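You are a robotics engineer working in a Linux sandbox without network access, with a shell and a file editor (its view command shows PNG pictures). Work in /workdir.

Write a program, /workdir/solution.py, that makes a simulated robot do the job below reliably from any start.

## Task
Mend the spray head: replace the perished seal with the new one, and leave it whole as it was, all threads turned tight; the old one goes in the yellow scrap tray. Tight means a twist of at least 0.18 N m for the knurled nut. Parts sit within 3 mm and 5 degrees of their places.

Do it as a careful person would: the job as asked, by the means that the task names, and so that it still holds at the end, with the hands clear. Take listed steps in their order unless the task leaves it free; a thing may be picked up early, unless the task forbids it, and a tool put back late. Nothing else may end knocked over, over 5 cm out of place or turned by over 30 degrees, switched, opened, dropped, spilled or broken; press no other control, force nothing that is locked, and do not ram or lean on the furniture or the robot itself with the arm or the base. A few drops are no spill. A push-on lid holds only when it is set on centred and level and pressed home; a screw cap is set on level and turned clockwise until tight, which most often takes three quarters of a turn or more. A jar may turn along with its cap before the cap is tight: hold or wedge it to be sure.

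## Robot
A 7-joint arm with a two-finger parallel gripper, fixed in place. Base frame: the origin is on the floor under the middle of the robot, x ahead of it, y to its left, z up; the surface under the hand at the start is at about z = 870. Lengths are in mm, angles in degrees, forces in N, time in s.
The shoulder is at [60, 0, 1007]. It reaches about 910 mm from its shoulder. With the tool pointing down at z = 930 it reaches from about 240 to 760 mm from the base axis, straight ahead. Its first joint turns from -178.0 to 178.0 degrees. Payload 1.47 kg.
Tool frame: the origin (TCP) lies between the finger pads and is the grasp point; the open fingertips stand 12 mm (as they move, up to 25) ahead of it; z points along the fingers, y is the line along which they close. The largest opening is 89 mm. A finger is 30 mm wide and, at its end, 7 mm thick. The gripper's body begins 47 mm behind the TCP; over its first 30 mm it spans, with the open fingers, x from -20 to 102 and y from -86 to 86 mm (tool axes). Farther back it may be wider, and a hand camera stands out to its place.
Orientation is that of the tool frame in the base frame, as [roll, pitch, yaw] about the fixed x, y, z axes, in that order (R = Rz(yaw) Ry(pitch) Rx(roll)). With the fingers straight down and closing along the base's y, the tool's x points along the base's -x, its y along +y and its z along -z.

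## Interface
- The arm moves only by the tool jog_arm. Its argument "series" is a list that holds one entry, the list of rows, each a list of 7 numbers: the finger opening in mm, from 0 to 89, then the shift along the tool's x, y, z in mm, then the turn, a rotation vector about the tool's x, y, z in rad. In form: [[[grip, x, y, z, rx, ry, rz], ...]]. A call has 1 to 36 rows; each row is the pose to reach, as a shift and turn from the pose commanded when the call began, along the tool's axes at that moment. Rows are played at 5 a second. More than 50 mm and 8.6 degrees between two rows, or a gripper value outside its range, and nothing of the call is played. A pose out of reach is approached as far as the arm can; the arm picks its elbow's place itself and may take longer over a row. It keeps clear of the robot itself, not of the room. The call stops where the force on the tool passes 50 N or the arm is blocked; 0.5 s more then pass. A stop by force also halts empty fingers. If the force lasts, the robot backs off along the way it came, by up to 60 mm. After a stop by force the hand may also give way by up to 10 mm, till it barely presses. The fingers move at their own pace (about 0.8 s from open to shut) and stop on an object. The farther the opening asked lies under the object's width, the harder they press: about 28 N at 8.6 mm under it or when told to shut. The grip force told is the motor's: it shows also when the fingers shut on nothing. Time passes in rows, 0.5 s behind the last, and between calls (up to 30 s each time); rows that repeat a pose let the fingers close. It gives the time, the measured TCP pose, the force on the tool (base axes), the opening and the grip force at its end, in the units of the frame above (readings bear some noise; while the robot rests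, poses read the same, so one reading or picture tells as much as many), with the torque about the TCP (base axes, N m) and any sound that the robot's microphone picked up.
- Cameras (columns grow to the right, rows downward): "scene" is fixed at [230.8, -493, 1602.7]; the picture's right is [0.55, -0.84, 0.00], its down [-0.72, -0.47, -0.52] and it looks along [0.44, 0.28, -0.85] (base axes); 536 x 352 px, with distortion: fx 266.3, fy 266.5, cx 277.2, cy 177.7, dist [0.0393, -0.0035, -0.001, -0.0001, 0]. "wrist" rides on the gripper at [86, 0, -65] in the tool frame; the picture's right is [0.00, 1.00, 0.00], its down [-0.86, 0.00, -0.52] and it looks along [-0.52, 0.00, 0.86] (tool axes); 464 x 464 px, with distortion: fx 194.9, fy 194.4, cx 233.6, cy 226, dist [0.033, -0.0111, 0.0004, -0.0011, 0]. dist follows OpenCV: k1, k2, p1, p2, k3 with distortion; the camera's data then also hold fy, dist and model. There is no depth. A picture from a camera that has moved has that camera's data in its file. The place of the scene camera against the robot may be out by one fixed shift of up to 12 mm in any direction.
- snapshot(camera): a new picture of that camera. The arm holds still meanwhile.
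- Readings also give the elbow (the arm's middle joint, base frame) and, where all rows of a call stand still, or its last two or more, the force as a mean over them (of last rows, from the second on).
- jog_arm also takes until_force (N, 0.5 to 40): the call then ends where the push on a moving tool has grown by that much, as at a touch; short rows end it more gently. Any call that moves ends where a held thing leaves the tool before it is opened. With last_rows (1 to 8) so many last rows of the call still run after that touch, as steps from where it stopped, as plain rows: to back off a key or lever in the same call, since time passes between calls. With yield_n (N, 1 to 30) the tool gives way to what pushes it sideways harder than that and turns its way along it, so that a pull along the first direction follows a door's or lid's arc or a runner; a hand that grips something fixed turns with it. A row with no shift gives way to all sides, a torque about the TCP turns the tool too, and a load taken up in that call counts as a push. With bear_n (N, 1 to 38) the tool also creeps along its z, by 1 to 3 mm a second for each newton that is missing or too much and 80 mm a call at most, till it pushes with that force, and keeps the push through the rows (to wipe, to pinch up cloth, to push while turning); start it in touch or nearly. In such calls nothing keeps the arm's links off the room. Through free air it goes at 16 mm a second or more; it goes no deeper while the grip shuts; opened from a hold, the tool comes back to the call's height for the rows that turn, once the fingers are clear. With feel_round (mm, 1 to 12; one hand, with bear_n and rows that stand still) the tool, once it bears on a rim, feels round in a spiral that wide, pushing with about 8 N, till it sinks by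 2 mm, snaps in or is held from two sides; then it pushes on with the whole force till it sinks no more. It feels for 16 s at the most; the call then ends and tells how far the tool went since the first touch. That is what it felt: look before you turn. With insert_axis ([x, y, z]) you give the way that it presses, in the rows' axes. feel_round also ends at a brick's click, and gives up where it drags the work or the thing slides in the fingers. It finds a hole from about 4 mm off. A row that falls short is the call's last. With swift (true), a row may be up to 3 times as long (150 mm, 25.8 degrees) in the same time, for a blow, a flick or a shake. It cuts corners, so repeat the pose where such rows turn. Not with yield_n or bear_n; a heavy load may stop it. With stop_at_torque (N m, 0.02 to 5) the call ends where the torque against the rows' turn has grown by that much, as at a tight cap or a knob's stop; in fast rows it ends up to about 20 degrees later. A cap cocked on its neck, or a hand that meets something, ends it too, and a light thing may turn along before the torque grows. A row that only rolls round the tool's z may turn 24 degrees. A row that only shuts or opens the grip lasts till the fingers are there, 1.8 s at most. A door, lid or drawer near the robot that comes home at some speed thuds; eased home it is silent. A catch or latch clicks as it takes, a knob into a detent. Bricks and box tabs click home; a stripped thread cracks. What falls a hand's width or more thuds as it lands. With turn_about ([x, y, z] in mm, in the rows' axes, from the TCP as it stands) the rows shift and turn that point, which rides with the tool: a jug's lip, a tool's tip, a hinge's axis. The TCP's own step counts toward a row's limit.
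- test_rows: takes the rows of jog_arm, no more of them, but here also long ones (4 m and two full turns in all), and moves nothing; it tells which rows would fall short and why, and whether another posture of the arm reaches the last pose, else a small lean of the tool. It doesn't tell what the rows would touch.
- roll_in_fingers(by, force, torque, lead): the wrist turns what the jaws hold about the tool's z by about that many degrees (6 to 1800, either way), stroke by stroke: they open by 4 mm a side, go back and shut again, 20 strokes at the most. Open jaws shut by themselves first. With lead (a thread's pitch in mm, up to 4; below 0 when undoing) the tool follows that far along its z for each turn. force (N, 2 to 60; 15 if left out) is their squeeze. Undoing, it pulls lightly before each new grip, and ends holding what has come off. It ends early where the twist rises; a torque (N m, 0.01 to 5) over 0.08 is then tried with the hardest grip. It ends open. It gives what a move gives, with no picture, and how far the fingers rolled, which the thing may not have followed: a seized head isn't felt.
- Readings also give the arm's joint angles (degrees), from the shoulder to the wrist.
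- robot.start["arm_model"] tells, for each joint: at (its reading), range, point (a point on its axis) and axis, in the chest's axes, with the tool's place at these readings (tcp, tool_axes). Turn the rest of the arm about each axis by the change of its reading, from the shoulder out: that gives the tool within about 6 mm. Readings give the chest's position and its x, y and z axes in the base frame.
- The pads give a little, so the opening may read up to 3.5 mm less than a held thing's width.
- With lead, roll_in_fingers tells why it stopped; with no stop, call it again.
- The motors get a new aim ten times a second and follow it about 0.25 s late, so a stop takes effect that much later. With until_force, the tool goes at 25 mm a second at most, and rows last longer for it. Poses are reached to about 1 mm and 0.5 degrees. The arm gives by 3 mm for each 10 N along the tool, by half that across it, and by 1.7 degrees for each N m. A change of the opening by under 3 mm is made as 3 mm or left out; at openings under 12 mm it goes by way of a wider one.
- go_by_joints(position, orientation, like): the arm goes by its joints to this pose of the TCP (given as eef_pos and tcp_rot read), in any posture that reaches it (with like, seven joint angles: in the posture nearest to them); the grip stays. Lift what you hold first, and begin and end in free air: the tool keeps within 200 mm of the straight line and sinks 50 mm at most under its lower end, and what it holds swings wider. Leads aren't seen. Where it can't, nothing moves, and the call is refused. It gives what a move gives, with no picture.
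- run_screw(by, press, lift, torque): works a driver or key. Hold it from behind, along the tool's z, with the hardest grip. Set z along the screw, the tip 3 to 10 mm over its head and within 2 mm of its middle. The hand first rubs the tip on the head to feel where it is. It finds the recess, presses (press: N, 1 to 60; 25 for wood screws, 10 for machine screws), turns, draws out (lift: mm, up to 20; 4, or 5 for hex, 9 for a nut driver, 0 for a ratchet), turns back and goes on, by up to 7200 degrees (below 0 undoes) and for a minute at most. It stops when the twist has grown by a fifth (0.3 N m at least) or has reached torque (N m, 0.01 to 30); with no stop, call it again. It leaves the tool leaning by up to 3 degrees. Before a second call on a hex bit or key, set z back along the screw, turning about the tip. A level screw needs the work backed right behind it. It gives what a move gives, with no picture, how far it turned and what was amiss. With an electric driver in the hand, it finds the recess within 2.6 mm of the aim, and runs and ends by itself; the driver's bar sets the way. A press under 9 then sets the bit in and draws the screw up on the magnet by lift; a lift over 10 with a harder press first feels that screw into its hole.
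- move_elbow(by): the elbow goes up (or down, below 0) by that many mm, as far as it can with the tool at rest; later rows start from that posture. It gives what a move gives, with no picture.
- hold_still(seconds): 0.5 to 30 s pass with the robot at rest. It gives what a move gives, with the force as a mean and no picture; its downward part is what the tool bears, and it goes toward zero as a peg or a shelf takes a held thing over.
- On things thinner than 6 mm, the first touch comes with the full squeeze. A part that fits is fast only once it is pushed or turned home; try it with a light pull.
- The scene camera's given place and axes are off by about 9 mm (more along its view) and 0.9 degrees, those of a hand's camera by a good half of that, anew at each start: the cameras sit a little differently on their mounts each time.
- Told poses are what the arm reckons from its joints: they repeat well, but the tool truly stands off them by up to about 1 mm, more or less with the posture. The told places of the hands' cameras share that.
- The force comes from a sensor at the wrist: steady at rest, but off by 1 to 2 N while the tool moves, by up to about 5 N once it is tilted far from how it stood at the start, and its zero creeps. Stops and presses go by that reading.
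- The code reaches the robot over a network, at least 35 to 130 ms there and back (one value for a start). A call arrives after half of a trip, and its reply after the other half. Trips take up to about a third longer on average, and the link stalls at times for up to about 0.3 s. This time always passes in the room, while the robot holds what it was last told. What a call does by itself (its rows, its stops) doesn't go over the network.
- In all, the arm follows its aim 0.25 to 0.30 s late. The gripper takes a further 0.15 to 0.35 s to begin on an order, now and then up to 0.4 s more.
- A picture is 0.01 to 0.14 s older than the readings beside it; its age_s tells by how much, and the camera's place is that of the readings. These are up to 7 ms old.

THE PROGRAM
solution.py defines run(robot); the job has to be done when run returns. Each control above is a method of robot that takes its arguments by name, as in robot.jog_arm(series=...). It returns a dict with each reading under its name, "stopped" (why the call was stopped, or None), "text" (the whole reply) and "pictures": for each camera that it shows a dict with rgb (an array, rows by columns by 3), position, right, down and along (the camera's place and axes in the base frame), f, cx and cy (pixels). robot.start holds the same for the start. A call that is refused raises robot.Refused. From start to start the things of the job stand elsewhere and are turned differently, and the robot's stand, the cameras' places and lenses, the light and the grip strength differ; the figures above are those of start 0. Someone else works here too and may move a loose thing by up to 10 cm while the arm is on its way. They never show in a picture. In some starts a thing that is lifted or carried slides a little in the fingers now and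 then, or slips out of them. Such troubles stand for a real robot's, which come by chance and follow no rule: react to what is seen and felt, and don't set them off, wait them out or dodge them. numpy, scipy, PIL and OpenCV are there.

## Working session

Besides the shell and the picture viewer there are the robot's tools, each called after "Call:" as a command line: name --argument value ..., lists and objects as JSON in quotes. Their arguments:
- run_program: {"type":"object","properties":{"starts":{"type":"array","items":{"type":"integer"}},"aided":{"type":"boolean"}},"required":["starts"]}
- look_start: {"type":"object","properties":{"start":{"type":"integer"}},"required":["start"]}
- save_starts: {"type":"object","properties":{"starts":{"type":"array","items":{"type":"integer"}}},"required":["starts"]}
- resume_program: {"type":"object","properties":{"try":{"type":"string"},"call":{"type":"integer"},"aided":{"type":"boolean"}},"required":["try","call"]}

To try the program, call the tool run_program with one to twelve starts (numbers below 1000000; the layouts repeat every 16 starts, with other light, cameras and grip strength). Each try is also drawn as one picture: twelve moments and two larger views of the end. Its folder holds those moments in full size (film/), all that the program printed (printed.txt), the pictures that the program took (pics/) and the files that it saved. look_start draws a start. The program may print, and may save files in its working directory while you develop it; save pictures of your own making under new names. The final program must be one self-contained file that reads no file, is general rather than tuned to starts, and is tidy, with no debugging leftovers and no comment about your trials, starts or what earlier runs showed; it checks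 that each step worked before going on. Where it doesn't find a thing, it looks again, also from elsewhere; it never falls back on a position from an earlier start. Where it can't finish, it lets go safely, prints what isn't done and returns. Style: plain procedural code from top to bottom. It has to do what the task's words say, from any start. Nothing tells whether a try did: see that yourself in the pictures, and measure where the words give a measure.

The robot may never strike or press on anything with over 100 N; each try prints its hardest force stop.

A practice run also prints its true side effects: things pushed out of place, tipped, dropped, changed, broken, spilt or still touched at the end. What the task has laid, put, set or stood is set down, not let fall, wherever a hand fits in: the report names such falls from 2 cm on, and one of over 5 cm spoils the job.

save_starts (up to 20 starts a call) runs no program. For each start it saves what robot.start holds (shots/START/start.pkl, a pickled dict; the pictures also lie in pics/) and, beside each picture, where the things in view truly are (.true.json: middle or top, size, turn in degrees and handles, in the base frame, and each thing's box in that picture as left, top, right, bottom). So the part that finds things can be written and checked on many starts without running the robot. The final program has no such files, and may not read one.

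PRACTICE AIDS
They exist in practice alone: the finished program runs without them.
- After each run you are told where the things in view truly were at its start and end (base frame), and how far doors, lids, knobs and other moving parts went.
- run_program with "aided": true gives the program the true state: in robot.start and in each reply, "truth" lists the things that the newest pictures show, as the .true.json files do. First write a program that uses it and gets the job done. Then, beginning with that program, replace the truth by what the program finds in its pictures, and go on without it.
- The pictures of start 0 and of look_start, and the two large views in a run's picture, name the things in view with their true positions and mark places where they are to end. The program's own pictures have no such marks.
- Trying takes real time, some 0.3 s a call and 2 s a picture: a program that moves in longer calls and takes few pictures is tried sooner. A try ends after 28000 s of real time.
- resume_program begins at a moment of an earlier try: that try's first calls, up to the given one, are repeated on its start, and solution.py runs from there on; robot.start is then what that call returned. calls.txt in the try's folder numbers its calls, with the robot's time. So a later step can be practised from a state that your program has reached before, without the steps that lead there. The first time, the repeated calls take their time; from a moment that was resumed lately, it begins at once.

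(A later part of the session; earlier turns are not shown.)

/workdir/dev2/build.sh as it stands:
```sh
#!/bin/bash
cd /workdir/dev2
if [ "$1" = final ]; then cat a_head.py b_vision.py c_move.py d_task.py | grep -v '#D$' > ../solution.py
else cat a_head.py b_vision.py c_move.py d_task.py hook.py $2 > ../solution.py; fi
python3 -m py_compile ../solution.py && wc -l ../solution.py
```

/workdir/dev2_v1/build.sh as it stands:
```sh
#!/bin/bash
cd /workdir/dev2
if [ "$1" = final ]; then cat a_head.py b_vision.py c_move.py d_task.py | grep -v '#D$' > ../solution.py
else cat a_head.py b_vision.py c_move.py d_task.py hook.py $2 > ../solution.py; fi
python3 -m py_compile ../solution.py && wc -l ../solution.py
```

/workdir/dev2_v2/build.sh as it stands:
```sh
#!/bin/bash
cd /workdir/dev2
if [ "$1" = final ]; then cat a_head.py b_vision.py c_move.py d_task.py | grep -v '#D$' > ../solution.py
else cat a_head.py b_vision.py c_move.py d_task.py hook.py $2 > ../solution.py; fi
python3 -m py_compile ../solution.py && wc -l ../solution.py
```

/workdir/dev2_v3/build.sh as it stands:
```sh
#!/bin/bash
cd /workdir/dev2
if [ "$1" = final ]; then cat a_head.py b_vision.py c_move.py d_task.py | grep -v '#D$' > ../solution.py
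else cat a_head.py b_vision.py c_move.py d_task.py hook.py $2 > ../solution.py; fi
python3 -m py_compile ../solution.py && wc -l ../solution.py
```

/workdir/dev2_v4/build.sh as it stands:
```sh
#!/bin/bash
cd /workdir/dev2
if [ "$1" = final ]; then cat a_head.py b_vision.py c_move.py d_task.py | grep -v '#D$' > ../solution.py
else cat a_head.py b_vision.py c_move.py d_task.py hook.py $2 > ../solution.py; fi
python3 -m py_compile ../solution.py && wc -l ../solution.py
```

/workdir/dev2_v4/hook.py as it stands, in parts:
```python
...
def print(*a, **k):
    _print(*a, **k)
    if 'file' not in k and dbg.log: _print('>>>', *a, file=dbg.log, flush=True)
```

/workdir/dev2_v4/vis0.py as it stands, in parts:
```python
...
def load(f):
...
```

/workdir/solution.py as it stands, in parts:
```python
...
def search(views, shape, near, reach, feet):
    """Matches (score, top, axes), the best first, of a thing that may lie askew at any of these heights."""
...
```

```bash
cd /workdir; python3 - <<'E'
import glob,pickle,numpy as np
rows=[]
for f in glob.glob('shots/2???/start.pkl'):
    d=pickle.load(open(f,'rb')); n=int(f.split('/')[1]); p=np.array(d['eef_pos'])
    rows.append((n%16,n,round(np.degrees(np.arctan2(p[1],p[0]-60))),round(np.hypot(p[0]-60,p[1])),round(p[2]),[round(j) for j in d['joint angles']]))
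for r in sorted(rows): print(*r[:5],*r[5])
E
```

```text
0 2000 -35 412 1180 -38 -9 3 91 0 98 145
0 2016 -48 349 1237 -29 -16 -14 87 -4 108 136
0 2032 -37 413 1192 -38 -8 1 88 0 100 143
2 2002 -11 310 1221 -40 -26 18 97 8 108 159
2 2018 -24 336 1186 -103 -42 43 100 30 111 123
2 2034 -11 333 1233 -100 -42 44 88 33 120 133
3 2003 6 333 1203 -86 -48 43 96 36 119 145
3 2019 -12 317 1196 -86 -42 39 101 27 112 136
3 2035 -10 332 1172 -82 -41 41 105 27 107 139
3 2051 -73 449 1186 -73 -1 0 81 0 100 107
3 2067 8 261 1209 71 -45 -29 105 -22 115 -140
4 2004 19 335 1163 85 -39 -40 107 -24 103 -134
5 2005 -58 435 1203 -58 -2 0 80 0 102 122
5 2021 -38 407 1208 -40 -8 2 85 0 103 142
5 2037 -92 394 1174 -92 -13 0 96 0 97 88
5 2053 -27 383 1143 -39 -17 10 105 3 92 150
5 2069 -93 383 1135 -93 -17 0 106 0 90 87
5 2085 -32 411 1221 -33 -5 1 80 0 105 148
6 2006 -39 375 1143 -37 -18 -2 107 -1 92 141
6 2022 -40 415 1138 -36 -11 -4 100 -1 90 141
6 2038 1 299 1235 88 -46 -38 92 -32 123 -138
7 2007 -56 355 1230 -56 -15 0 88 0 107 124
7 2023 -38 322 1159 -35 -27 -2 111 -1 96 143
7 2039 7 403 1162 88 -30 -56 96 -25 101 -150
8 2008 -25 441 1155 -28 -5 3 91 0 94 154
8 2024 -29 460 1130 -30 -2 1 93 0 89 150
9 2009 39 416 1166 39 -9 0 94 0 95 -140
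10 2010 -56 355 1227 -56 -16 0 89 0 106 124
11 2011 -29 338 1130 -37 -26 6 115 2 91 149
11 2027 23 409 1137 85 -20 -49 101 -16 93 -143
11 2043 -7 332 1218 -100 -47 43 92 36 121 132
12 2012 -36 438 1136 -35 -6 0 96 0 90 144
12 2028 -27 362 1152 -35 -20 6 106 2 94 151
13 2013 -70 389 1151 -70 -15 0 102 0 93 110
14 2014 22 264 1200 64 -39 -22 108 -14 109 -138
14 2030 43 329 1173 44 -25 -1 107 0 98 -136
14 2046 -10 332 1177 -87 -43 42 103 29 109 137
15 2015 -54 407 1174 -54 -10 0 94 0 97 126
15 2031 15 333 1154 85 -42 -41 109 -27 104 -134
15 2047 -67 364 1226 -65 -14 -2 88 0 106 113
```

```bash
cd /workdir; dev2/build.sh dev; cp -r dev2 dev2_v5
```

```text
1567 ../solution.py
```

Call:
run_program --starts '[2067,2039,2021,2053,2085,2009,2030,2043,2038,2031]' --aided false

```text
start 2067: the program ran to its end; ended at 553 s after 311 calls; force stops 0; side effects: none; picture: runs/043_start2067/film.png
truly, at the start (base frame, mm): spray head middle [510.0, -359.0, 926.0], turned -141.0 degrees; new seal middle [426.0, -479.0, 891.0], turned -135.0 degrees; spray plate middle [510.0, -359.0, 950.0], turned -141.0 degrees; guard ring middle [510.0, -359.0, 955.0], turned -141.0 degrees; knurled nut middle [510.0, -359.0, 968.0], turned -141.0 degrees; yellow scrap tray top [346.0, -509.0, 882.0], turned -135.0 degrees
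truly, at the end (base frame, mm): spray head middle [511.0, -359.0, 926.0], turned -141.0 degrees; spray plate middle [512.0, -359.0, 950.0], turned -148.0 degrees; guard ring middle [512.0, -360.0, 955.0], turned -153.0 degrees; knurled nut middle [511.0, -359.0, 968.0], turned -100.0 degrees; perished seal middle [347.0, -510.0, 886.0], turned 158.0 degrees; yellow scrap tray top [347.0, -509.0, 882.0], turned -135.0 degrees; repair board middle [464.0, -392.0, 882.0], turned -135.0 degrees; scrap tray middle [347.0, -509.0, 887.0], turned -135.0 degrees; laundry plug fuse drawer middle [679.0, -481.0, 1030.0], slid to -0.0 (shut 0.0, open 135.0); urn lid knob drawer middle [679.0, -481.0, 1115.0], slid to 0.0 (shut 0.0, open 135.0); peeler control knob drawer middle [679.0, -481.0, 1200.0], slid to 0.0 (shut 0.0, open 135.0); laundry control knob drawer middle [552.0, -608.0, 1030.0], slid to 0.0 (shut 0.0, open 135.0); urn control knob drawer middle [552.0, -608.0, 1115.0], slid to -0.0 (shut 0.0, open 135.0); peeler hose tail drawer middle [552.0, -608.0, 1200.0], slid to 0.0 (shut 0.0, open 135.0); laundry sealing ring drawer middle [806.0, -354.0, 1030.0], slid to 0.0 (shut 0.0, open 135.0); urn sealing ring drawer middle [806.0, -354.0, 1115.0], slid to 0.0 (shut 0.0, open 135.0)
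truly, parts that move: laundry plug fuse drawer slides from 0 (shut) to 135 (open) mm: -0 at the start, -0 to -0 on the way, -0 at the end; urn lid knob drawer slides from 0 (shut) to 135 (open) mm: 0 at the start, 0 to 0 on the way, 0 at the end; laundry control knob drawer slides from 0 (shut) to 135 (open) mm: 0 at the start, 0 to 0 on the way, 0 at the end; peeler control knob drawer slides from 0 (shut) to 135 (open) mm: 0 at the start, 0 to 0 on the way, 0 at the end; urn control knob drawer slides from 0 (shut) to 135 (open) mm: -0 at the start, -0 to -0 on the way, -0 at the end; laundry sealing ring drawer slides from 0 (shut) to 135 (open) mm: 0 at the start, 0 to 0 on the way, 0 at the end; urn sealing ring drawer slides from 0 (shut) to 135 (open) mm: 0 at the start, 0 to 0 on the way, 0 at the end; peeler hose tail drawer slides from 0 (shut) to 135 (open) mm: 0 at the start, 0 to 0 on the way, 0 at the end
The spray head is mended.
t 552.5 real 1777 cpu 24

start 2039: the program ran to its end; ended at 566 s after 301 calls; force stops 0; side effects: none; picture: runs/043_start2039/film.png
truly, at the start (base frame, mm): spray head middle [675.0, -250.0, 926.0], turned -125.0 degrees; new seal middle [602.0, -373.0, 891.0], turned -135.0 degrees; spray plate middle [675.0, -250.0, 950.0], turned -125.0 degrees; guard ring middle [675.0, -250.0, 955.0], turned -125.0 degrees; knurled nut middle [675.0, -250.0, 968.0], turned -125.0 degrees; yellow scrap tray top [521.0, -305.0, 882.0], turned -112.0 degrees
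truly, at the end (base frame, mm): spray head middle [675.0, -250.0, 926.0], turned -126.0 degrees; spray plate middle [675.0, -250.0, 950.0], turned 133.0 degrees; guard ring middle [676.0, -250.0, 955.0], turned 131.0 degrees; knurled nut middle [675.0, -250.0, 968.0], turned -76.0 degrees; perished seal middle [522.0, -306.0, 886.0], turned -172.0 degrees; yellow scrap tray top [521.0, -305.0, 882.0], turned -112.0 degrees; repair board middle [640.0, -286.0, 882.0], turned -135.0 degrees; scrap tray middle [521.0, -305.0, 887.0], turned -112.0 degrees; laundry plug fuse drawer middle [856.0, -375.0, 1030.0], slid to -0.0 (shut 0.0, open 135.0); urn lid knob drawer middle [856.0, -375.0, 1115.0], slid to 0.0 (shut 0.0, open 135.0); peeler control knob drawer middle [856.0, -375.0, 1200.0], slid to 0.0 (shut 0.0, open 135.0); laundry control knob drawer middle [728.0, -502.0, 1030.0], slid to 0.0 (shut 0.0, open 135.0); urn control knob drawer middle [728.0, -502.0, 1115.0], slid to -0.0 (shut 0.0, open 135.0); peeler hose tail drawer middle [728.0, -502.0, 1200.0], slid to 0.0 (shut 0.0, open 135.0); laundry sealing ring drawer middle [983.0, -248.0, 1030.0], slid to 0.0 (shut 0.0, open 135.0); steel parts dish middle [354.0, -424.0, 891.0], turned -135.0 degrees
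truly, parts that move: laundry plug fuse drawer slides from 0 (shut) to 135 (open) mm: -0 at the start, -0 to -0 on the way, -0 at the end; urn lid knob drawer slides from 0 (shut) to 135 (open) mm: 0 at the start, 0 to 0 on the way, 0 at the end; laundry control knob drawer slides from 0 (shut) to 135 (open) mm: 0 at the start, 0 to 0 on the way, 0 at the end; urn control knob drawer slides from 0 (shut) to 135 (open) mm: -0 at the start, -0 to -0 on the way, -0 at the end; peeler control knob drawer slides from 0 (shut) to 135 (open) mm: 0 at the start, 0 to 0 on the way, 0 at the end; peeler hose tail drawer slides from 0 (shut) to 135 (open) mm: 0 at the start, 0 to 0 on the way, 0 at the end; laundry sealing ring drawer slides from 0 (shut) to 135 (open) mm: 0 at the start, 0 to 0 on the way, 0 at the end; urn sealing ring drawer slides from 0 (shut) to 135 (open) mm: 0 at the start, 0 to 0 on the way, 0 at the end
The spray head is mended.
t 565.6 real 1707 cpu 27

start 2021: the program ran to its end; ended at 544 s after 313 calls; force stops 0; side effects: none; picture: runs/043_start2021/film.png
truly, at the start (base frame, mm): spray head middle [432.0, -441.0, 926.0], turned -133.0 degrees; new seal middle [355.0, -550.0, 891.0], turned -135.0 degrees; spray plate middle [432.0, -441.0, 950.0], turned -133.0 degrees; guard ring middle [432.0, -441.0, 955.0], turned -133.0 degrees; knurled nut middle [433.0, -441.0, 968.0], turned -133.0 degrees; yellow scrap tray top [276.0, -580.0, 882.0], turned -135.0 degrees; peeler control knob drawer middle [608.0, -552.0, 1200.0], slid to 0.0 (shut 0.0, open 135.0); sink sealing ring drawer middle [608.0, -552.0, 1285.0], slid to -0.0 (shut 0.0, open 135.0); urn lid knob drawer middle [608.0, -552.0, 1115.0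], slid to 0.0 (shut 0.0, open 135.0); plug fuse middle [583.0, -541.0, 1035.0], turned 130.0 degrees; peeler plug fuse drawer middle [735.0, -424.0, 1200.0], slid to -0.0 (shut 0.0, open 135.0); repair board middle [392.0, -463.0, 882.0], turned -135.0 degrees; spray head leaflet middle [659.0, -119.0, 1003.0], turned -138.0 degrees; sink tap aerator drawer middle [735.0, -424.0, 1285.0], slid to 0.0 (shut 0.0, open 135.0); urn sealing ring drawer middle [735.0, -424.0, 1115.0], slid to 0.0 (shut 0.0, open 135.0); laundry plug fuse drawer middle [608.0, -552.0, 1030.0], slid to -0.0 (shut 0.0, open 135.0)
truly, at the end (base frame, mm): spray head middle [433.0, -440.0, 926.0], turned -133.0 degrees; spray plate middle [433.0, -440.0, 950.0], turned -140.0 degrees; guard ring middle [433.0, -440.0, 955.0], turned -140.0 degrees; knurled nut middle [433.0, -440.0, 968.0], turned -74.0 degrees; perished seal middle [276.0, -577.0, 886.0], turned -73.0 degrees; yellow scrap tray top [276.0, -579.0, 882.0], turned -135.0 degrees; repair board middle [393.0, -463.0, 882.0], turned -135.0 degrees; scrap tray middle [276.0, -579.0, 887.0], turned -135.0 degrees; laundry plug fuse drawer middle [608.0, -552.0, 1030.0], slid to -0.0 (shut 0.0, open 135.0); urn lid knob drawer middle [608.0, -552.0, 1115.0], slid to 0.0 (shut 0.0, open 135.0); laundry control knob drawer middle [481.0, -679.0, 1030.0], slid to 0.0 (shut 0.0, open 135.0); peeler control knob drawer middle [608.0, -552.0, 1200.0], slid to 0.0 (shut 0.0, open 135.0); urn control knob drawer middle [481.0, -679.0, 1115.0], slid to -0.0 (shut 0.0, open 135.0); peeler hose tail drawer middle [481.0, -679.0, 1200.0], slid to 0.0 (shut 0.0, open 135.0); laundry sealing ring drawer middle [735.0, -424.0, 1030.0], slid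 to 0.0 (shut 0.0, open 135.0); sink sealing ring drawer middle [608.0, -552.0, 1285.0], slid to -0.0 (shut 0.0, open 135.0)
truly, parts that move: peeler control knob drawer slides from 0 (shut) to 135 (open) mm: 0 at the start, 0 to 0 on the way, 0 at the end; sink sealing ring drawer slides from 0 (shut) to 135 (open) mm: -0 at the start, -0 to -0 on the way, -0 at the end; urn lid knob drawer slides from 0 (shut) to 135 (open) mm: 0 at the start, 0 to 0 on the way, 0 at the end; peeler plug fuse drawer slides from 0 (shut) to 135 (open) mm: -0 at the start, -0 to -0 on the way, -0 at the end; sink tap aerator drawer slides from 0 (shut) to 135 (open) mm: 0 at the start, 0 to 0 on the way, 0 at the end; urn sealing ring drawer slides from 0 (shut) to 135 (open) mm: 0 at the start, 0 to 0 on the way, 0 at the end; laundry plug fuse drawer slides from 0 (shut) to 135 (open) mm: -0 at the start, -0 to -0 on the way, -0 at the end; laundry control knob drawer slides from 0 (shut) to 135 (open) mm: 0 at the start, 0 to 0 on the way, 0 at the end
The spray head is mended.
t 544.1 real 1588 cpu 22

start 2053: the program ran to its end; ended at 557 s after 307 calls; force stops 0; side effects: none; picture: runs/043_start2053/film.png
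truly, at the start (base frame, mm): spray head middle [432.0, -441.0, 926.0], turned -133.0 degrees; new seal middle [355.0, -550.0, 891.0], turned -135.0 degrees; spray plate middle [432.0, -441.0, 950.0], turned -133.0 degrees; guard ring middle [432.0, -441.0, 955.0], turned -133.0 degrees; knurled nut middle [433.0, -441.0, 968.0], turned -133.0 degrees; yellow scrap tray top [276.0, -580.0, 882.0], turned -135.0 degrees; spray head leaflet middle [659.0, -119.0, 1003.0], turned -138.0 degrees; repair board middle [392.0, -463.0, 882.0], turned -135.0 degrees; urn sealing ring drawer middle [735.0, -424.0, 1115.0], slid to 0.0 (shut 0.0, open 135.0); urn lid knob drawer middle [608.0, -552.0, 1115.0], slid to 0.0 (shut 0.0, open 135.0); laundry sealing ring drawer middle [735.0, -424.0, 1030.0], slid to 0.0 (shut 0.0, open 135.0); peeler control knob drawer middle [608.0, -552.0, 1200.0], slid to 0.0 (shut 0.0, open 135.0); laundry plug fuse drawer middle [608.0, -552.0, 1030.0], slid to -0.0 (shut 0.0, open 135.0)
truly, at the end (base frame, mm): spray head middle [431.0, -442.0, 926.0], turned -133.0 degrees; spray plate middle [432.0, -443.0, 950.0], turned -141.0 degrees; guard ring middle [432.0, -443.0, 955.0], turned -141.0 degrees; knurled nut middle [431.0, -442.0, 968.0], turned -80.0 degrees; perished seal middle [275.0, -579.0, 886.0], turned -73.0 degrees; yellow scrap tray top [275.0, -580.0, 882.0], turned -135.0 degrees; repair board middle [392.0, -464.0, 882.0], turned -135.0 degrees; scrap tray middle [275.0, -580.0, 887.0], turned -135.0 degrees; laundry plug fuse drawer middle [608.0, -552.0, 1030.0], slid to -0.0 (shut 0.0, open 135.0); urn lid knob drawer middle [608.0, -552.0, 1115.0], slid to 0.0 (shut 0.0, open 135.0); laundry control knob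 drawer middle [481.0, -679.0, 1030.0], slid to 0.0 (shut 0.0, open 135.0); urn control knob drawer middle [481.0, -679.0, 1115.0], slid to -0.0 (shut 0.0, open 135.0); peeler control knob drawer middle [608.0, -552.0, 1200.0], slid to 0.0 (shut 0.0, open 135.0); peeler hose tail drawer middle [481.0, -679.0, 1200.0], slid to 0.0 (shut 0.0, open 135.0); laundry sealing ring drawer middle [735.0, -424.0, 1030.0], slid to 0.0 (shut 0.0, open 135.0); spray head leaflet middle [659.0, -119.0, 1003.0], turned -138.0 degrees
truly, parts that move: urn sealing ring drawer slides from 0 (shut) to 135 (open) mm: 0 at the start, 0 to 0 on the way, 0 at the end; urn lid knob drawer slides from 0 (shut) to 135 (open) mm: 0 at the start, 0 to 0 on the way, 0 at the end; laundry sealing ring drawer slides from 0 (shut) to 135 (open) mm: 0 at the start, 0 to 0 on the way, 0 at the end; peeler control knob drawer slides from 0 (shut) to 135 (open) mm: 0 at the start, 0 to 0 on the way, 0 at the end; laundry plug fuse drawer slides from 0 (shut) to 135 (open) mm: -0 at the start, -0 to -0 on the way, -0 at the end; laundry control knob drawer slides from 0 (shut) to 135 (open) mm: 0 at the start, 0 to 0 on the way, 0 at the end; urn control knob drawer slides from 0 (shut) to 135 (open) mm: -0 at the start, -0 to -0 on the way, -0 at the end; peeler hose tail drawer slides from 0 (shut) to 135 (open) mm: 0 at the start, 0 to 0 on the way, 0 at the end
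The spray head is mended.
t 556.6 real 1639 cpu 28

start 2085: the program ran to its end; ended at 550 s after 307 calls; force stops 0; side effects: none; picture: runs/043_start2085/film.png
truly, at the start (base frame, mm): spray head middle [432.0, -441.0, 926.0], turned -133.0 degrees; new seal middle [355.0, -550.0, 891.0], turned -135.0 degrees; spray plate middle [432.0, -441.0, 950.0], turned -133.0 degrees; guard ring middle [432.0, -441.0, 955.0], turned -133.0 degrees; knurled nut middle [433.0, -441.0, 968.0], turned -133.0 degrees; yellow scrap tray top [276.0, -580.0, 882.0], turned -135.0 degrees; spray head leaflet middle [659.0, -119.0, 1003.0], turned -138.0 degrees; peeler plug fuse drawer middle [735.0, -424.0, 1200.0], slid to -0.0 (shut 0.0, open 135.0); peeler control knob drawer middle [608.0, -552.0, 1200.0], slid to 0.0 (shut 0.0, open 135.0); sink tap aerator drawer middle [735.0, -424.0, 1285.0], slid to 0.0 (shut 0.0, open 135.0); sink sealing ring drawer middle [608.0, -552.0, 1285.0], slid to -0.0 (shut 0.0, open 135.0); urn sealing ring drawer middle [735.0, -424.0, 1115.0], slid to 0.0 (shut 0.0, open 135.0); urn lid knob drawer middle [608.0, -552.0, 1115.0], slid to 0.0 (shut 0.0, open 135.0); plug fuse middle [583.0, -541.0, 1035.0], turned 130.0 degrees; repair board middle [392.0, -463.0, 882.0], turned -135.0 degrees; laundry sealing ring drawer middle [735.0, -424.0, 1030.0], slid to 0.0 (shut 0.0, open 135.0)
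truly, at the end (base frame, mm): spray head middle [431.0, -444.0, 926.0], turned -134.0 degrees; spray plate middle [430.0, -444.0, 950.0], turned -142.0 degrees; guard ring middle [429.0, -445.0, 955.0], turned -135.0 degrees; knurled nut middle [431.0, -444.0, 968.0], turned -82.0 degrees; perished seal middle [275.0, -582.0, 886.0], turned -73.0 degrees; yellow scrap tray top [275.0, -581.0, 882.0], turned -135.0 degrees; repair board middle [392.0, -464.0, 882.0], turned -135.0 degrees; scrap tray middle [275.0, -581.0, 887.0], turned -135.0 degrees; laundry plug fuse drawer middle [608.0, -552.0, 1030.0], slid to -0.0 (shut 0.0, open 135.0); urn lid knob drawer middle [608.0, -552.0, 1115.0], slid to 0.0 (shut 0.0, open 135.0); laundry control knob drawer middle [481.0, -679.0, 1030.0], slid to 0.0 (shut 0.0, open 135.0); urn control knob drawer middle [481.0, -679.0, 1115.0], slid to -0.0 (shut 0.0, open 135.0); peeler control knob drawer middle [608.0, -552.0, 1200.0], slid to 0.0 (shut 0.0, open 135.0); peeler hose tail drawer middle [481.0, -679.0, 1200.0], slid to 0.0 (shut 0.0, open 135.0); steel parts dish middle [106.0, -601.0, 891.0], turned -135.0 degrees; sink sealing ring drawer middle [608.0, -552.0, 1285.0], slid to -0.0 (shut 0.0, open 135.0)
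truly, parts that move: peeler plug fuse drawer slides from 0 (shut) to 135 (open) mm: -0 at the start, -0 to -0 on the way, -0 at the end; peeler control knob drawer slides from 0 (shut) to 135 (open) mm: 0 at the start, 0 to 0 on the way, 0 at the end; sink tap aerator drawer slides from 0 (shut) to 135 (open) mm: 0 at the start, 0 to 0 on the way, 0 at the end; sink sealing ring drawer slides from 0 (shut) to 135 (open) mm: -0 at the start, -0 to -0 on the way, -0 at the end; urn sealing ring drawer slides from 0 (shut) to 135 (open) mm: 0 at the start, 0 to 0 on the way, 0 at the end; urn lid knob drawer slides from 0 (shut) to 135 (open) mm: 0 at the start, 0 to 0 on the way, 0 at the end; laundry sealing ring drawer slides from 0 (shut) to 135 (open) mm: 0 at the start, 0 to 0 on the way, 0 at the end; laundry plug fuse drawer slides from 0 (shut) to 135 (open) mm: -0 at the start, -0 to -0 on the way, -0 at the end
The spray head is mended.
t 549.7 real 1610 cpu 27

start 2009: the program ran to its end; ended at 553 s after 302 calls; force stops 0; side effects: none; picture: runs/043_start2009/film.png
truly, at the start (base frame, mm): spray head middle [617.0, -90.0, 926.0], turned -131.0 degrees; new seal middle [567.0, -197.0, 891.0], turned -135.0 degrees; spray plate middle [617.0, -90.0, 950.0], turned -131.0 degrees; guard ring middle [617.0, -90.0, 955.0], turned -131.0 degrees; knurled nut middle [617.0, -90.0, 968.0], turned -131.0 degrees; yellow scrap tray top [496.0, -154.0, 882.0], turned 148.0 degrees
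truly, at the end (base frame, mm): spray head middle [616.0, -89.0, 926.0], turned -132.0 degrees; spray plate middle [617.0, -90.0, 950.0], turned -136.0 degrees; guard ring middle [617.0, -90.0, 955.0], turned -144.0 degrees; knurled nut middle [616.0, -89.0, 968.0], turned -78.0 degrees; perished seal middle [498.0, -154.0, 886.0], turned -130.0 degrees; yellow scrap tray top [496.0, -154.0, 882.0], turned 148.0 degrees; repair board middle [604.0, -109.0, 882.0], turned -135.0 degrees; scrap tray middle [496.0, -154.0, 887.0], turned 148.0 degrees; laundry plug fuse drawer middle [820.0, -198.0, 1030.0], slid to -0.0 (shut 0.0, open 135.0); laundry control knob drawer middle [693.0, -325.0, 1030.0], slid to 0.0 (shut 0.0, open 135.0); steel parts dish middle [318.0, -247.0, 891.0], turned -135.0 degrees; laundry sealing ring drawer middle [948.0, -71.0, 1030.0], slid to 0.0 (shut 0.0, open 135.0); spray head leaflet middle [850.0, 262.0, 1003.0], turned -130.0 degrees; laundry table foot drawer middle [566.0, -453.0, 1030.0], slid to 0.0 (shut 0.0, open 135.0)
truly, parts that move: laundry control knob drawer slides from 0 (shut) to 135 (open) mm: 0 at the start, 0 to 0 on the way, 0 at the end; peeler table foot drawer slides from 0 (shut) to 135 (open) mm: 0 at the start, 0 to 0 on the way, 0 at the end; peeler hose tail drawer slides from 0 (shut) to 135 (open) mm: 0 at the start, 0 to 0 on the way, 0 at the end; urn plug fuse drawer slides from 0 (shut) to 135 (open) mm: 0 at the start, 0 to 0 on the way, 0 at the end; urn control knob drawer slides from 0 (shut) to 135 (open) mm: -0 at the start, -0 to -0 on the way, -0 at the end; sink table foot drawer slides from 0 (shut) to 135 (open) mm: 0 at the start, 0 to 0 on the way, 0 at the end; sink hose tail drawer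 slides from 0 (shut) to 135 (open) mm: 0 at the start, 0 to 0 on the way, 0 at the end; laundry table foot drawer slides from 0 (shut) to 135 (open) mm: 0 at the start, 0 to 0 on the way, 0 at the end
the plate slipped out of the fingers; trying again
The spray head is mended.
t 552.8 real 1746 cpu 40

start 2030: the program ran to its end; ended at 577 s after 332 calls; force stops 0; side effects: none; picture: runs/043_start2030/film.png
truly, at the start (base frame, mm): spray head middle [644.0, -16.0, 926.0], turned -134.0 degrees; new seal middle [532.0, -161.0, 891.0], turned -135.0 degrees; spray plate middle [644.0, -16.0, 950.0], turned -134.0 degrees; guard ring middle [644.0, -16.0, 955.0], turned -134.0 degrees; knurled nut middle [644.0, -16.0, 968.0], turned -134.0 degrees; yellow scrap tray top [502.0, -66.0, 882.0], turned 128.0 degrees
truly, at the end (base frame, mm): spray head middle [645.0, -14.0, 926.0], turned -134.0 degrees; spray plate middle [645.0, -14.0, 950.0], turned -141.0 degrees; guard ring middle [646.0, -14.0, 955.0], turned -124.0 degrees; knurled nut middle [645.0, -14.0, 968.0], turned -164.0 degrees; perished seal middle [504.0, -67.0, 886.0], turned -133.0 degrees; yellow scrap tray top [502.0, -66.0, 882.0], turned 128.0 degrees; scrap tray middle [502.0, -66.0, 887.0], turned 128.0 degrees; repair board middle [570.0, -74.0, 882.0], turned -135.0 degrees; laundry plug fuse drawer middle [785.0, -163.0, 1030.0], slid to -0.0 (shut 0.0, open 135.0); urn lid knob drawer middle [785.0, -163.0, 1115.0], slid to 0.0 (shut 0.0, open 135.0); peeler control knob drawer middle [785.0, -163.0, 1200.0], slid to 0.0 (shut 0.0, open 135.0); spray head leaflet middle [819.0, 283.0, 1003.0], turned -140.0 degrees; laundry sealing ring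 drawer middle [912.0, -35.0, 1030.0], slid to 0.0 (shut 0.0, open 135.0); urn sealing ring drawer middle [912.0, -35.0, 1115.0], slid to 0.0 (shut 0.0, open 135.0); laundry control knob drawer middle [658.0, -290.0, 1030.0], slid to 0.0 (shut 0.0, open 135.0); urn control knob drawer middle [658.0, -290.0, 1115.0], slid to -0.0 (shut 0.0, open 135.0)
truly, parts that move: urn control knob drawer slides from 0 (shut) to 135 (open) mm: -0 at the start, -0 to -0 on the way, -0 at the end; laundry control knob drawer slides from 0 (shut) to 135 (open) mm: 0 at the start, 0 to 0 on the way, 0 at the end; urn plug fuse drawer slides from 0 (shut) to 135 (open) mm: 0 at the start, 0 to 0 on the way, 0 at the end; laundry table foot drawer slides from 0 (shut) to 135 (open) mm: 0 at the start, 0 to 0 on the way, 0 at the end; peeler table foot drawer slides from 0 (shut) to 135 (open) mm: 0 at the start, 0 to 0 on the way, 0 at the end; peeler hose tail drawer slides from 0 (shut) to 135 (open) mm: 0 at the start, 0 to 0 on the way, 0 at the end; sink table foot drawer slides from 0 (shut) to 135 (open) mm: 0 at the start, 0 to 0 on the way, 0 at the end; sink hose tail drawer slides from 0 (shut) to 135 (open) mm: 0 at the start, 0 to 0 on the way, 0 at the end
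the ring is not seen where it was; trying again
The spray head is mended.
t 577.4 real 1764 cpu 30

start 2043: the program ran to its end; ended at 541 s after 300 calls; force stops 0; side effects: none; picture: runs/043_start2043/film.png
truly, at the start (base frame, mm): spray head middle [555.0, 65.0, 926.0], turned -107.0 degrees; new seal middle [590.0, -88.0, 891.0], turned -90.0 degrees; spray plate middle [555.0, 65.0, 950.0], turned -107.0 degrees; guard ring middle [555.0, 65.0, 955.0], turned -107.0 degrees; knurled nut middle [555.0, 65.0, 968.0], turned -107.0 degrees; yellow scrap tray top [555.0, -165.0, 882.0], turned -90.0 degrees; repair board middle [555.0, 0.0, 882.0], turned -90.0 degrees; peeler hose tail drawer middle [770.0, -90.0, 1200.0], slid to 0.0 (shut 0.0, open 135.0); sink hose tail drawer middle [770.0, -90.0, 1285.0], slid to 0.0 (shut 0.0, open 135.0); scrap tray middle [555.0, -165.0, 887.0], turned -90.0 degrees; urn control knob drawer middle [770.0, -90.0, 1115.0], slid to -0.0 (shut 0.0, open 135.0); peeler control knob drawer middle [770.0, 90.0, 1200.0], slid to 0.0 (shut 0.0, open 135.0); sink sealing ring drawer middle [770.0, 90.0, 1285.0], slid to -0.0 (shut 0.0, open 135.0); urn lid knob drawer middle [770.0, 90.0, 1115.0], slid to 0.0 (shut 0.0, open 135.0); laundry control knob drawer middle [770.0, -90.0, 1030.0], slid to 0.0 (shut 0.0, open 135.0); steel parts dish middle [450.0, -300.0, 891.0], turned -90.0 degrees
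truly, at the end (base frame, mm): spray head middle [553.0, 66.0, 926.0], turned -107.0 degrees; spray plate middle [554.0, 65.0, 950.0], turned -114.0 degrees; guard ring middle [554.0, 65.0, 955.0], turned -114.0 degrees; knurled nut middle [553.0, 66.0, 968.0], turned -62.0 degrees; perished seal middle [554.0, -163.0, 886.0], turned -58.0 degrees; yellow scrap tray top [555.0, -165.0, 882.0], turned -90.0 degrees; repair board middle [554.0, 0.0, 882.0], turned -90.0 degrees; scrap tray middle [555.0, -165.0, 887.0], turned -90.0 degrees; laundry plug fuse drawer middle [770.0, 90.0, 1030.0], slid to -0.0 (shut 0.0, open 135.0); urn lid knob drawer middle [770.0, 90.0, 1115.0], slid to 0.0 (shut 0.0, open 135.0); peeler control knob drawer middle [770.0, 90.0, 1200.0], slid to 0.0 (shut 0.0, open 135.0); laundry control knob drawer middle [770.0, -90.0, 1030.0], slid to 0.0 (shut 0.0, open 135.0); urn control knob drawer middle [770.0, -90.0, 1115.0], slid to -0.0 (shut 0.0, open 135.0); laundry sealing ring drawer middle [770.0, 270.0, 1030.0], slid to 0.0 (shut 0.0, open 135.0); spray head leaflet middle [449.0, 438.0, 1003.0], turned -98.0 degrees; peeler hose tail drawer middle [770.0, -90.0, 1200.0], slid to 0.0 (shut 0.0, open 135.0)
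truly, parts that move: peeler hose tail drawer slides from 0 (shut) to 135 (open) mm: 0 at the start, 0 to 0 on the way, 0 at the end; sink hose tail drawer slides from 0 (shut) to 135 (open) mm: 0 at the start, 0 to 0 on the way, 0 at the end; urn control knob drawer slides from 0 (shut) to 135 (open) mm: -0 at the start, -0 to -0 on the way, -0 at the end; peeler control knob drawer slides from 0 (shut) to 135 (open) mm: 0 at the start, 0 to 0 on the way, 0 at the end; sink sealing ring drawer slides from 0 (shut) to 135 (open) mm: -0 at the start, -0 to -0 on the way, -0 at the end; urn lid knob drawer slides from 0 (shut) to 135 (open) mm: 0 at the start, 0 to 0 on the way, 0 at the end; laundry control knob drawer slides from 0 (shut) to 135 (open) mm: 0 at the start, 0 to 0 on the way, 0 at the end; laundry plug fuse drawer slides from 0 (shut) to 135 (open) mm: -0 at the start, -0 to -0 on the way, -0 at the end
The spray head is mended.
t 540.7 real 1741 cpu 22

start 2038: the program ran to its end; ended at 597 s after 326 calls; force stops 0; side effects: none; picture: runs/043_start2038/film.png
truly, at the start (base frame, mm): spray head middle [555.0, -202.0, 926.0], turned -135.0 degrees; new seal middle [532.0, -303.0, 891.0], turned -135.0 degrees; spray plate middle [555.0, -202.0, 950.0], turned -135.0 degrees; guard ring middle [555.0, -202.0, 955.0], turned -135.0 degrees; knurled nut middle [555.0, -202.0, 968.0], turned -135.0 degrees; yellow scrap tray top [453.0, -332.0, 882.0], turned -135.0 degrees
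truly, at the end (base frame, mm): spray head middle [554.0, -202.0, 926.0], turned -135.0 degrees; spray plate middle [555.0, -203.0, 950.0], turned -144.0 degrees; guard ring middle [554.0, -202.0, 955.0], turned -147.0 degrees; knurled nut middle [554.0, -202.0, 968.0], turned -84.0 degrees; perished seal middle [451.0, -334.0, 886.0], turned 155.0 degrees; yellow scrap tray top [452.0, -333.0, 882.0], turned -135.0 degrees; repair board middle [569.0, -216.0, 882.0], turned -135.0 degrees; scrap tray middle [452.0, -333.0, 887.0], turned -135.0 degrees; steel parts dish middle [283.0, -354.0, 891.0], turned -135.0 degrees; laundry control knob drawer middle [658.0, -431.0, 1030.0], slid to 0.0 (shut 0.0, open 135.0); laundry plug fuse drawer middle [785.0, -304.0, 1030.0], slid to -0.0 (shut 0.0, open 135.0); urn control knob drawer middle [658.0, -431.0, 1115.0], slid to -0.0 (shut 0.0, open 135.0); urn lid knob drawer middle [785.0, -304.0, 1115.0], slid to 0.0 (shut 0.0, open 135.0); peeler hose tail drawer middle [658.0, -431.0, 1200.0], slid to 0.0 (shut 0.0, open 135.0); peeler control knob drawer middle [785.0, -304.0, 1200.0], slid to 0.0 (shut 0.0, open 135.0); sink hose tail drawer middle [658.0, -431.0, 1285.0], slid to 0.0 (shut 0.0, open 135.0)
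truly, parts that move: peeler table foot drawer slides from 0 (shut) to 135 (open) mm: 0 at the start, 0 to 0 on the way, 0 at the end; urn plug fuse drawer slides from 0 (shut) to 135 (open) mm: 0 at the start, 0 to 0 on the way, 0 at the end; peeler hose tail drawer slides from 0 (shut) to 135 (open) mm: 0 at the start, 0 to 0 on the way, 0 at the end; urn control knob drawer slides from 0 (shut) to 135 (open) mm: -0 at the start, -0 to -0 on the way, -0 at the end; sink hose tail drawer slides from 0 (shut) to 135 (open) mm: 0 at the start, 0 to 0 on the way, 0 at the end; laundry control knob drawer slides from 0 (shut) to 135 (open) mm: 0 at the start, 0 to 0 on the way, 0 at the end; laundry plug fuse drawer slides from 0 (shut) to 135 (open) mm: -0 at the start, -0 to -0 on the way, -0 at the end; urn lid knob drawer slides from 0 (shut) to 135 (open) mm: 0 at the start, 0 to 0 on the way, 0 at the end
the new seal does not go on; trying again
The spray head is mended.
t 597.2 real 1699 cpu 25

start 2031: the program ran to its end; ended at 531 s after 304 calls; force stops 0; side effects: none; picture: runs/043_start2031/film.png
truly, at the start (base frame, mm): spray head middle [517.0, -193.0, 926.0], turned -131.0 degrees; new seal middle [461.0, -303.0, 891.0], turned -135.0 degrees; spray plate middle [517.0, -193.0, 950.0], turned -131.0 degrees; guard ring middle [517.0, -193.0, 955.0], turned -131.0 degrees; knurled nut middle [517.0, -193.0, 968.0], turned -131.0 degrees; yellow scrap tray top [382.0, -332.0, 882.0], turned -135.0 degrees; spray head leaflet middle [762.0, 128.0, 1003.0], turned -138.0 degrees; repair board middle [499.0, -216.0, 882.0], turned -135.0 degrees
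truly, at the end (base frame, mm): spray head middle [518.0, -193.0, 926.0], turned -131.0 degrees; spray plate middle [518.0, -193.0, 950.0], turned -140.0 degrees; guard ring middle [518.0, -194.0, 955.0], turned -141.0 degrees; knurled nut middle [518.0, -193.0, 968.0], turned -84.0 degrees; perished seal middle [382.0, -333.0, 886.0], turned 158.0 degrees; yellow scrap tray top [382.0, -332.0, 882.0], turned -135.0 degrees; repair board middle [499.0, -216.0, 882.0], turned -135.0 degrees; scrap tray middle [382.0, -332.0, 887.0], turned -135.0 degrees; laundry plug fuse drawer middle [714.0, -304.0, 1030.0], slid to -0.0 (shut 0.0, open 135.0); urn lid knob drawer middle [714.0, -304.0, 1115.0], slid to 0.0 (shut 0.0, open 135.0); laundry control knob drawer middle [587.0, -431.0, 1030.0], slid to 0.0 (shut 0.0, open 135.0); urn control knob drawer middle [587.0, -431.0, 1115.0], slid to -0.0 (shut 0.0, open 135.0); peeler control knob drawer middle [714.0, -304.0, 1200.0], slid to 0.0 (shut 0.0, open 135.0); steel parts dish middle [212.0, -354.0, 891.0], turned -135.0 degrees; sink sealing ring drawer middle [714.0, -304.0, 1285.0], slid to -0.0 (shut 0.0, open 135.0); laundry sealing ring drawer middle [841.0, -177.0, 1030.0], slid to 0.0 (shut 0.0, open 135.0)
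truly, parts that move: peeler hose tail drawer slides from 0 (shut) to 135 (open) mm: 0 at the start, 0 to 0 on the way, 0 at the end; urn control knob drawer slides from 0 (shut) to 135 (open) mm: -0 at the start, -0 to -0 on the way, -0 at the end; sink hose tail drawer slides from 0 (shut) to 135 (open) mm: 0 at the start, 0 to 0 on the way, 0 at the end; peeler control knob drawer slides from 0 (shut) to 135 (open) mm: 0 at the start, 0 to 0 on the way, 0 at the end; urn lid knob drawer slides from 0 (shut) to 135 (open) mm: 0 at the start, 0 to 0 on the way, 0 at the end; laundry control knob drawer slides from 0 (shut) to 135 (open) mm: 0 at the start, 0 to 0 on the way, 0 at the end; sink sealing ring drawer slides from 0 (shut) to 135 (open) mm: -0 at the start, -0 to -0 on the way, -0 at the end; peeler table foot drawer slides from 0 (shut) to 135 (open) mm: 0 at the start, 0 to 0 on the way, 0 at the end
The spray head is mended.
t 530.9 real 1541 cpu 20
```

```bash
cd /workdir; for s in 2067 2039 2021 2053 2085 2009 2030 2043 2038 2031; do echo -n "$s "; grep -E "^tight" runs/043_start$s/log.txt | tr '\n' ' '; echo -n " dabs "; grep -c "^dab" runs/043_start$s/log.txt; done; sed -n '/===== new seal fit/,/===== disc fit/p' runs/043_start2038/log.txt | grep -E "^(dab|held|head|part|fitted|>>>)" | cut -c1-110; python3 -c "
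import json
d=json.load(open('shots/2009/pics/000_scene.true.json'))
d=d if isinstance(d,list) else d.get('things',d)
for t in d:
    if t['name'] in ('spray plate','guard ring','new seal'): print(t)"
```

```text
2067 tight -0.27 [-0.02, -0.05, 0.32]  dabs 6
2039 tight -0.24 [-0.07, -0.13, 0.37]  dabs 5
2021 tight -0.16 [-0.03, 0.0, 0.31]  dabs 8
2053 tight -0.18 [-0.02, 0.06, 0.3]  dabs 5
2085 tight -0.18 [0.01, 0.03, 0.33]  dabs 5
2009 tight -0.29 [-0.06, 0.08, 0.34]  dabs 5
2030 tight -0.2 [-0.09, 0.12, 0.3]  dabs 5
2043 tight -0.2 [0.0, -0.08, 0.32]  dabs 6
2038 tight -0.27 [0.15, 0.07, 0.37]  dabs 7
2031 tight -0.27 [-0.01, 0.07, 0.3]  dabs 6
part new seal 0.84 0.78 [-0.08  0.06  0.  ]
head 0.75 0.84 [-0.26  0.03 32.  ] 0.11
held new seal 0.7 0.49 [-0.95 -1.    0.  ] free 0.49 [-0.95 -1.    0.  ] [ 0.1 -0.1]
dab new seal [0. 0. 0.] [-0.2  -0.18 -3.2 ] [ 0.48 -0.34  0.  ]
fitted off new seal 3.31
fitted off new seal 2.59
fitted off new seal 2.59
fitted off new seal 2.59
>>> the new seal does not go on; trying again
part new seal 0.81 0.8 [-0.8   1.54  0.  ]
part new seal 0.82 0.8 [-0.09  0.25  0.  ]
head 0.75 0.84 [ 0.05 -0.2  32.  ] -0.08
held new seal 0.64 0.61 [ 0.01 -1.16  0.  ] free 0.61 [ 0.01 -1.16  0.  ] [ 0.  -0.1]
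dab new seal [0. 0. 0.] [-0.09  0.07 -4.1 ] [-0.06 -0.16  0.  ]
fitted off new seal -0.4
head 0.74 0.82 [-0.01  0.24 32.  ] 0.04
part new seal 0.79 0.88 [0.02 0.15 0.  ]
{'name': 'new seal', 'centre': [567.0, -197.0, 891.0], 'size': [34.0, 34.0, 8.0], 'yaw': -135.0, 'tilt': 0, 'foot_top_z': [887.0, 895.0], 'box': [463, 289, 483, 306]}
{'name': 'spray plate', 'centre': [617.0, -90.0, 950.0], 'size': [49.0, 49.0, 20.0], 'yaw': -131.0, 'tilt': 0, 'foot_top_z': [940.0, 960.0], 'box': [457, 232, 479, 251]}
{'name': 'guard ring', 'centre': [617.0, -90.0, 955.0], 'size': [59.0, 59.0, 18.0], 'yaw': -131.0, 'tilt': 0, 'foot_top_z': [946.0, 964.0], 'box': [452, 228, 484, 251]}
```

```bash
cd /workdir; dev2/build.sh final; cp solution.py final_v1.py; python3 - <<'E'
import ast,re
src=open('solution.py').read()
for i,l in enumerate(src.split('\n'),1):
    if len(l)>120: print('long',i,len(l))
    if re.search(r'\b(dbg|note|trace|stage|keep)\b[.(]|open\(|pickle|truth',l): print('dbg',i,l)
t=ast.parse(src)
names=[n.id for n in ast.walk(t) if isinstance(n,ast.Name) and isinstance(n.ctx,ast.Load)]
for f in [n for n in ast.walk(t) if isinstance(n,ast.FunctionDef)]:
    if f.name not in names and f.name!='run': print('unused func',f.name)
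    st={n.id for n in ast.walk(f) if isinstance(n,ast.Name) and isinstance(n.ctx,ast.Store)}|{a.arg for a in f.args.args}
    u=st-{n.id for n in ast.walk(f) if isinstance(n,ast.Name) and isinstance(n.ctx,ast.Load)}-{'_'}
    if u: print(f.name,'unused',u)
print('checked')
E
```

```text
1496 ../solution.py
checked
```

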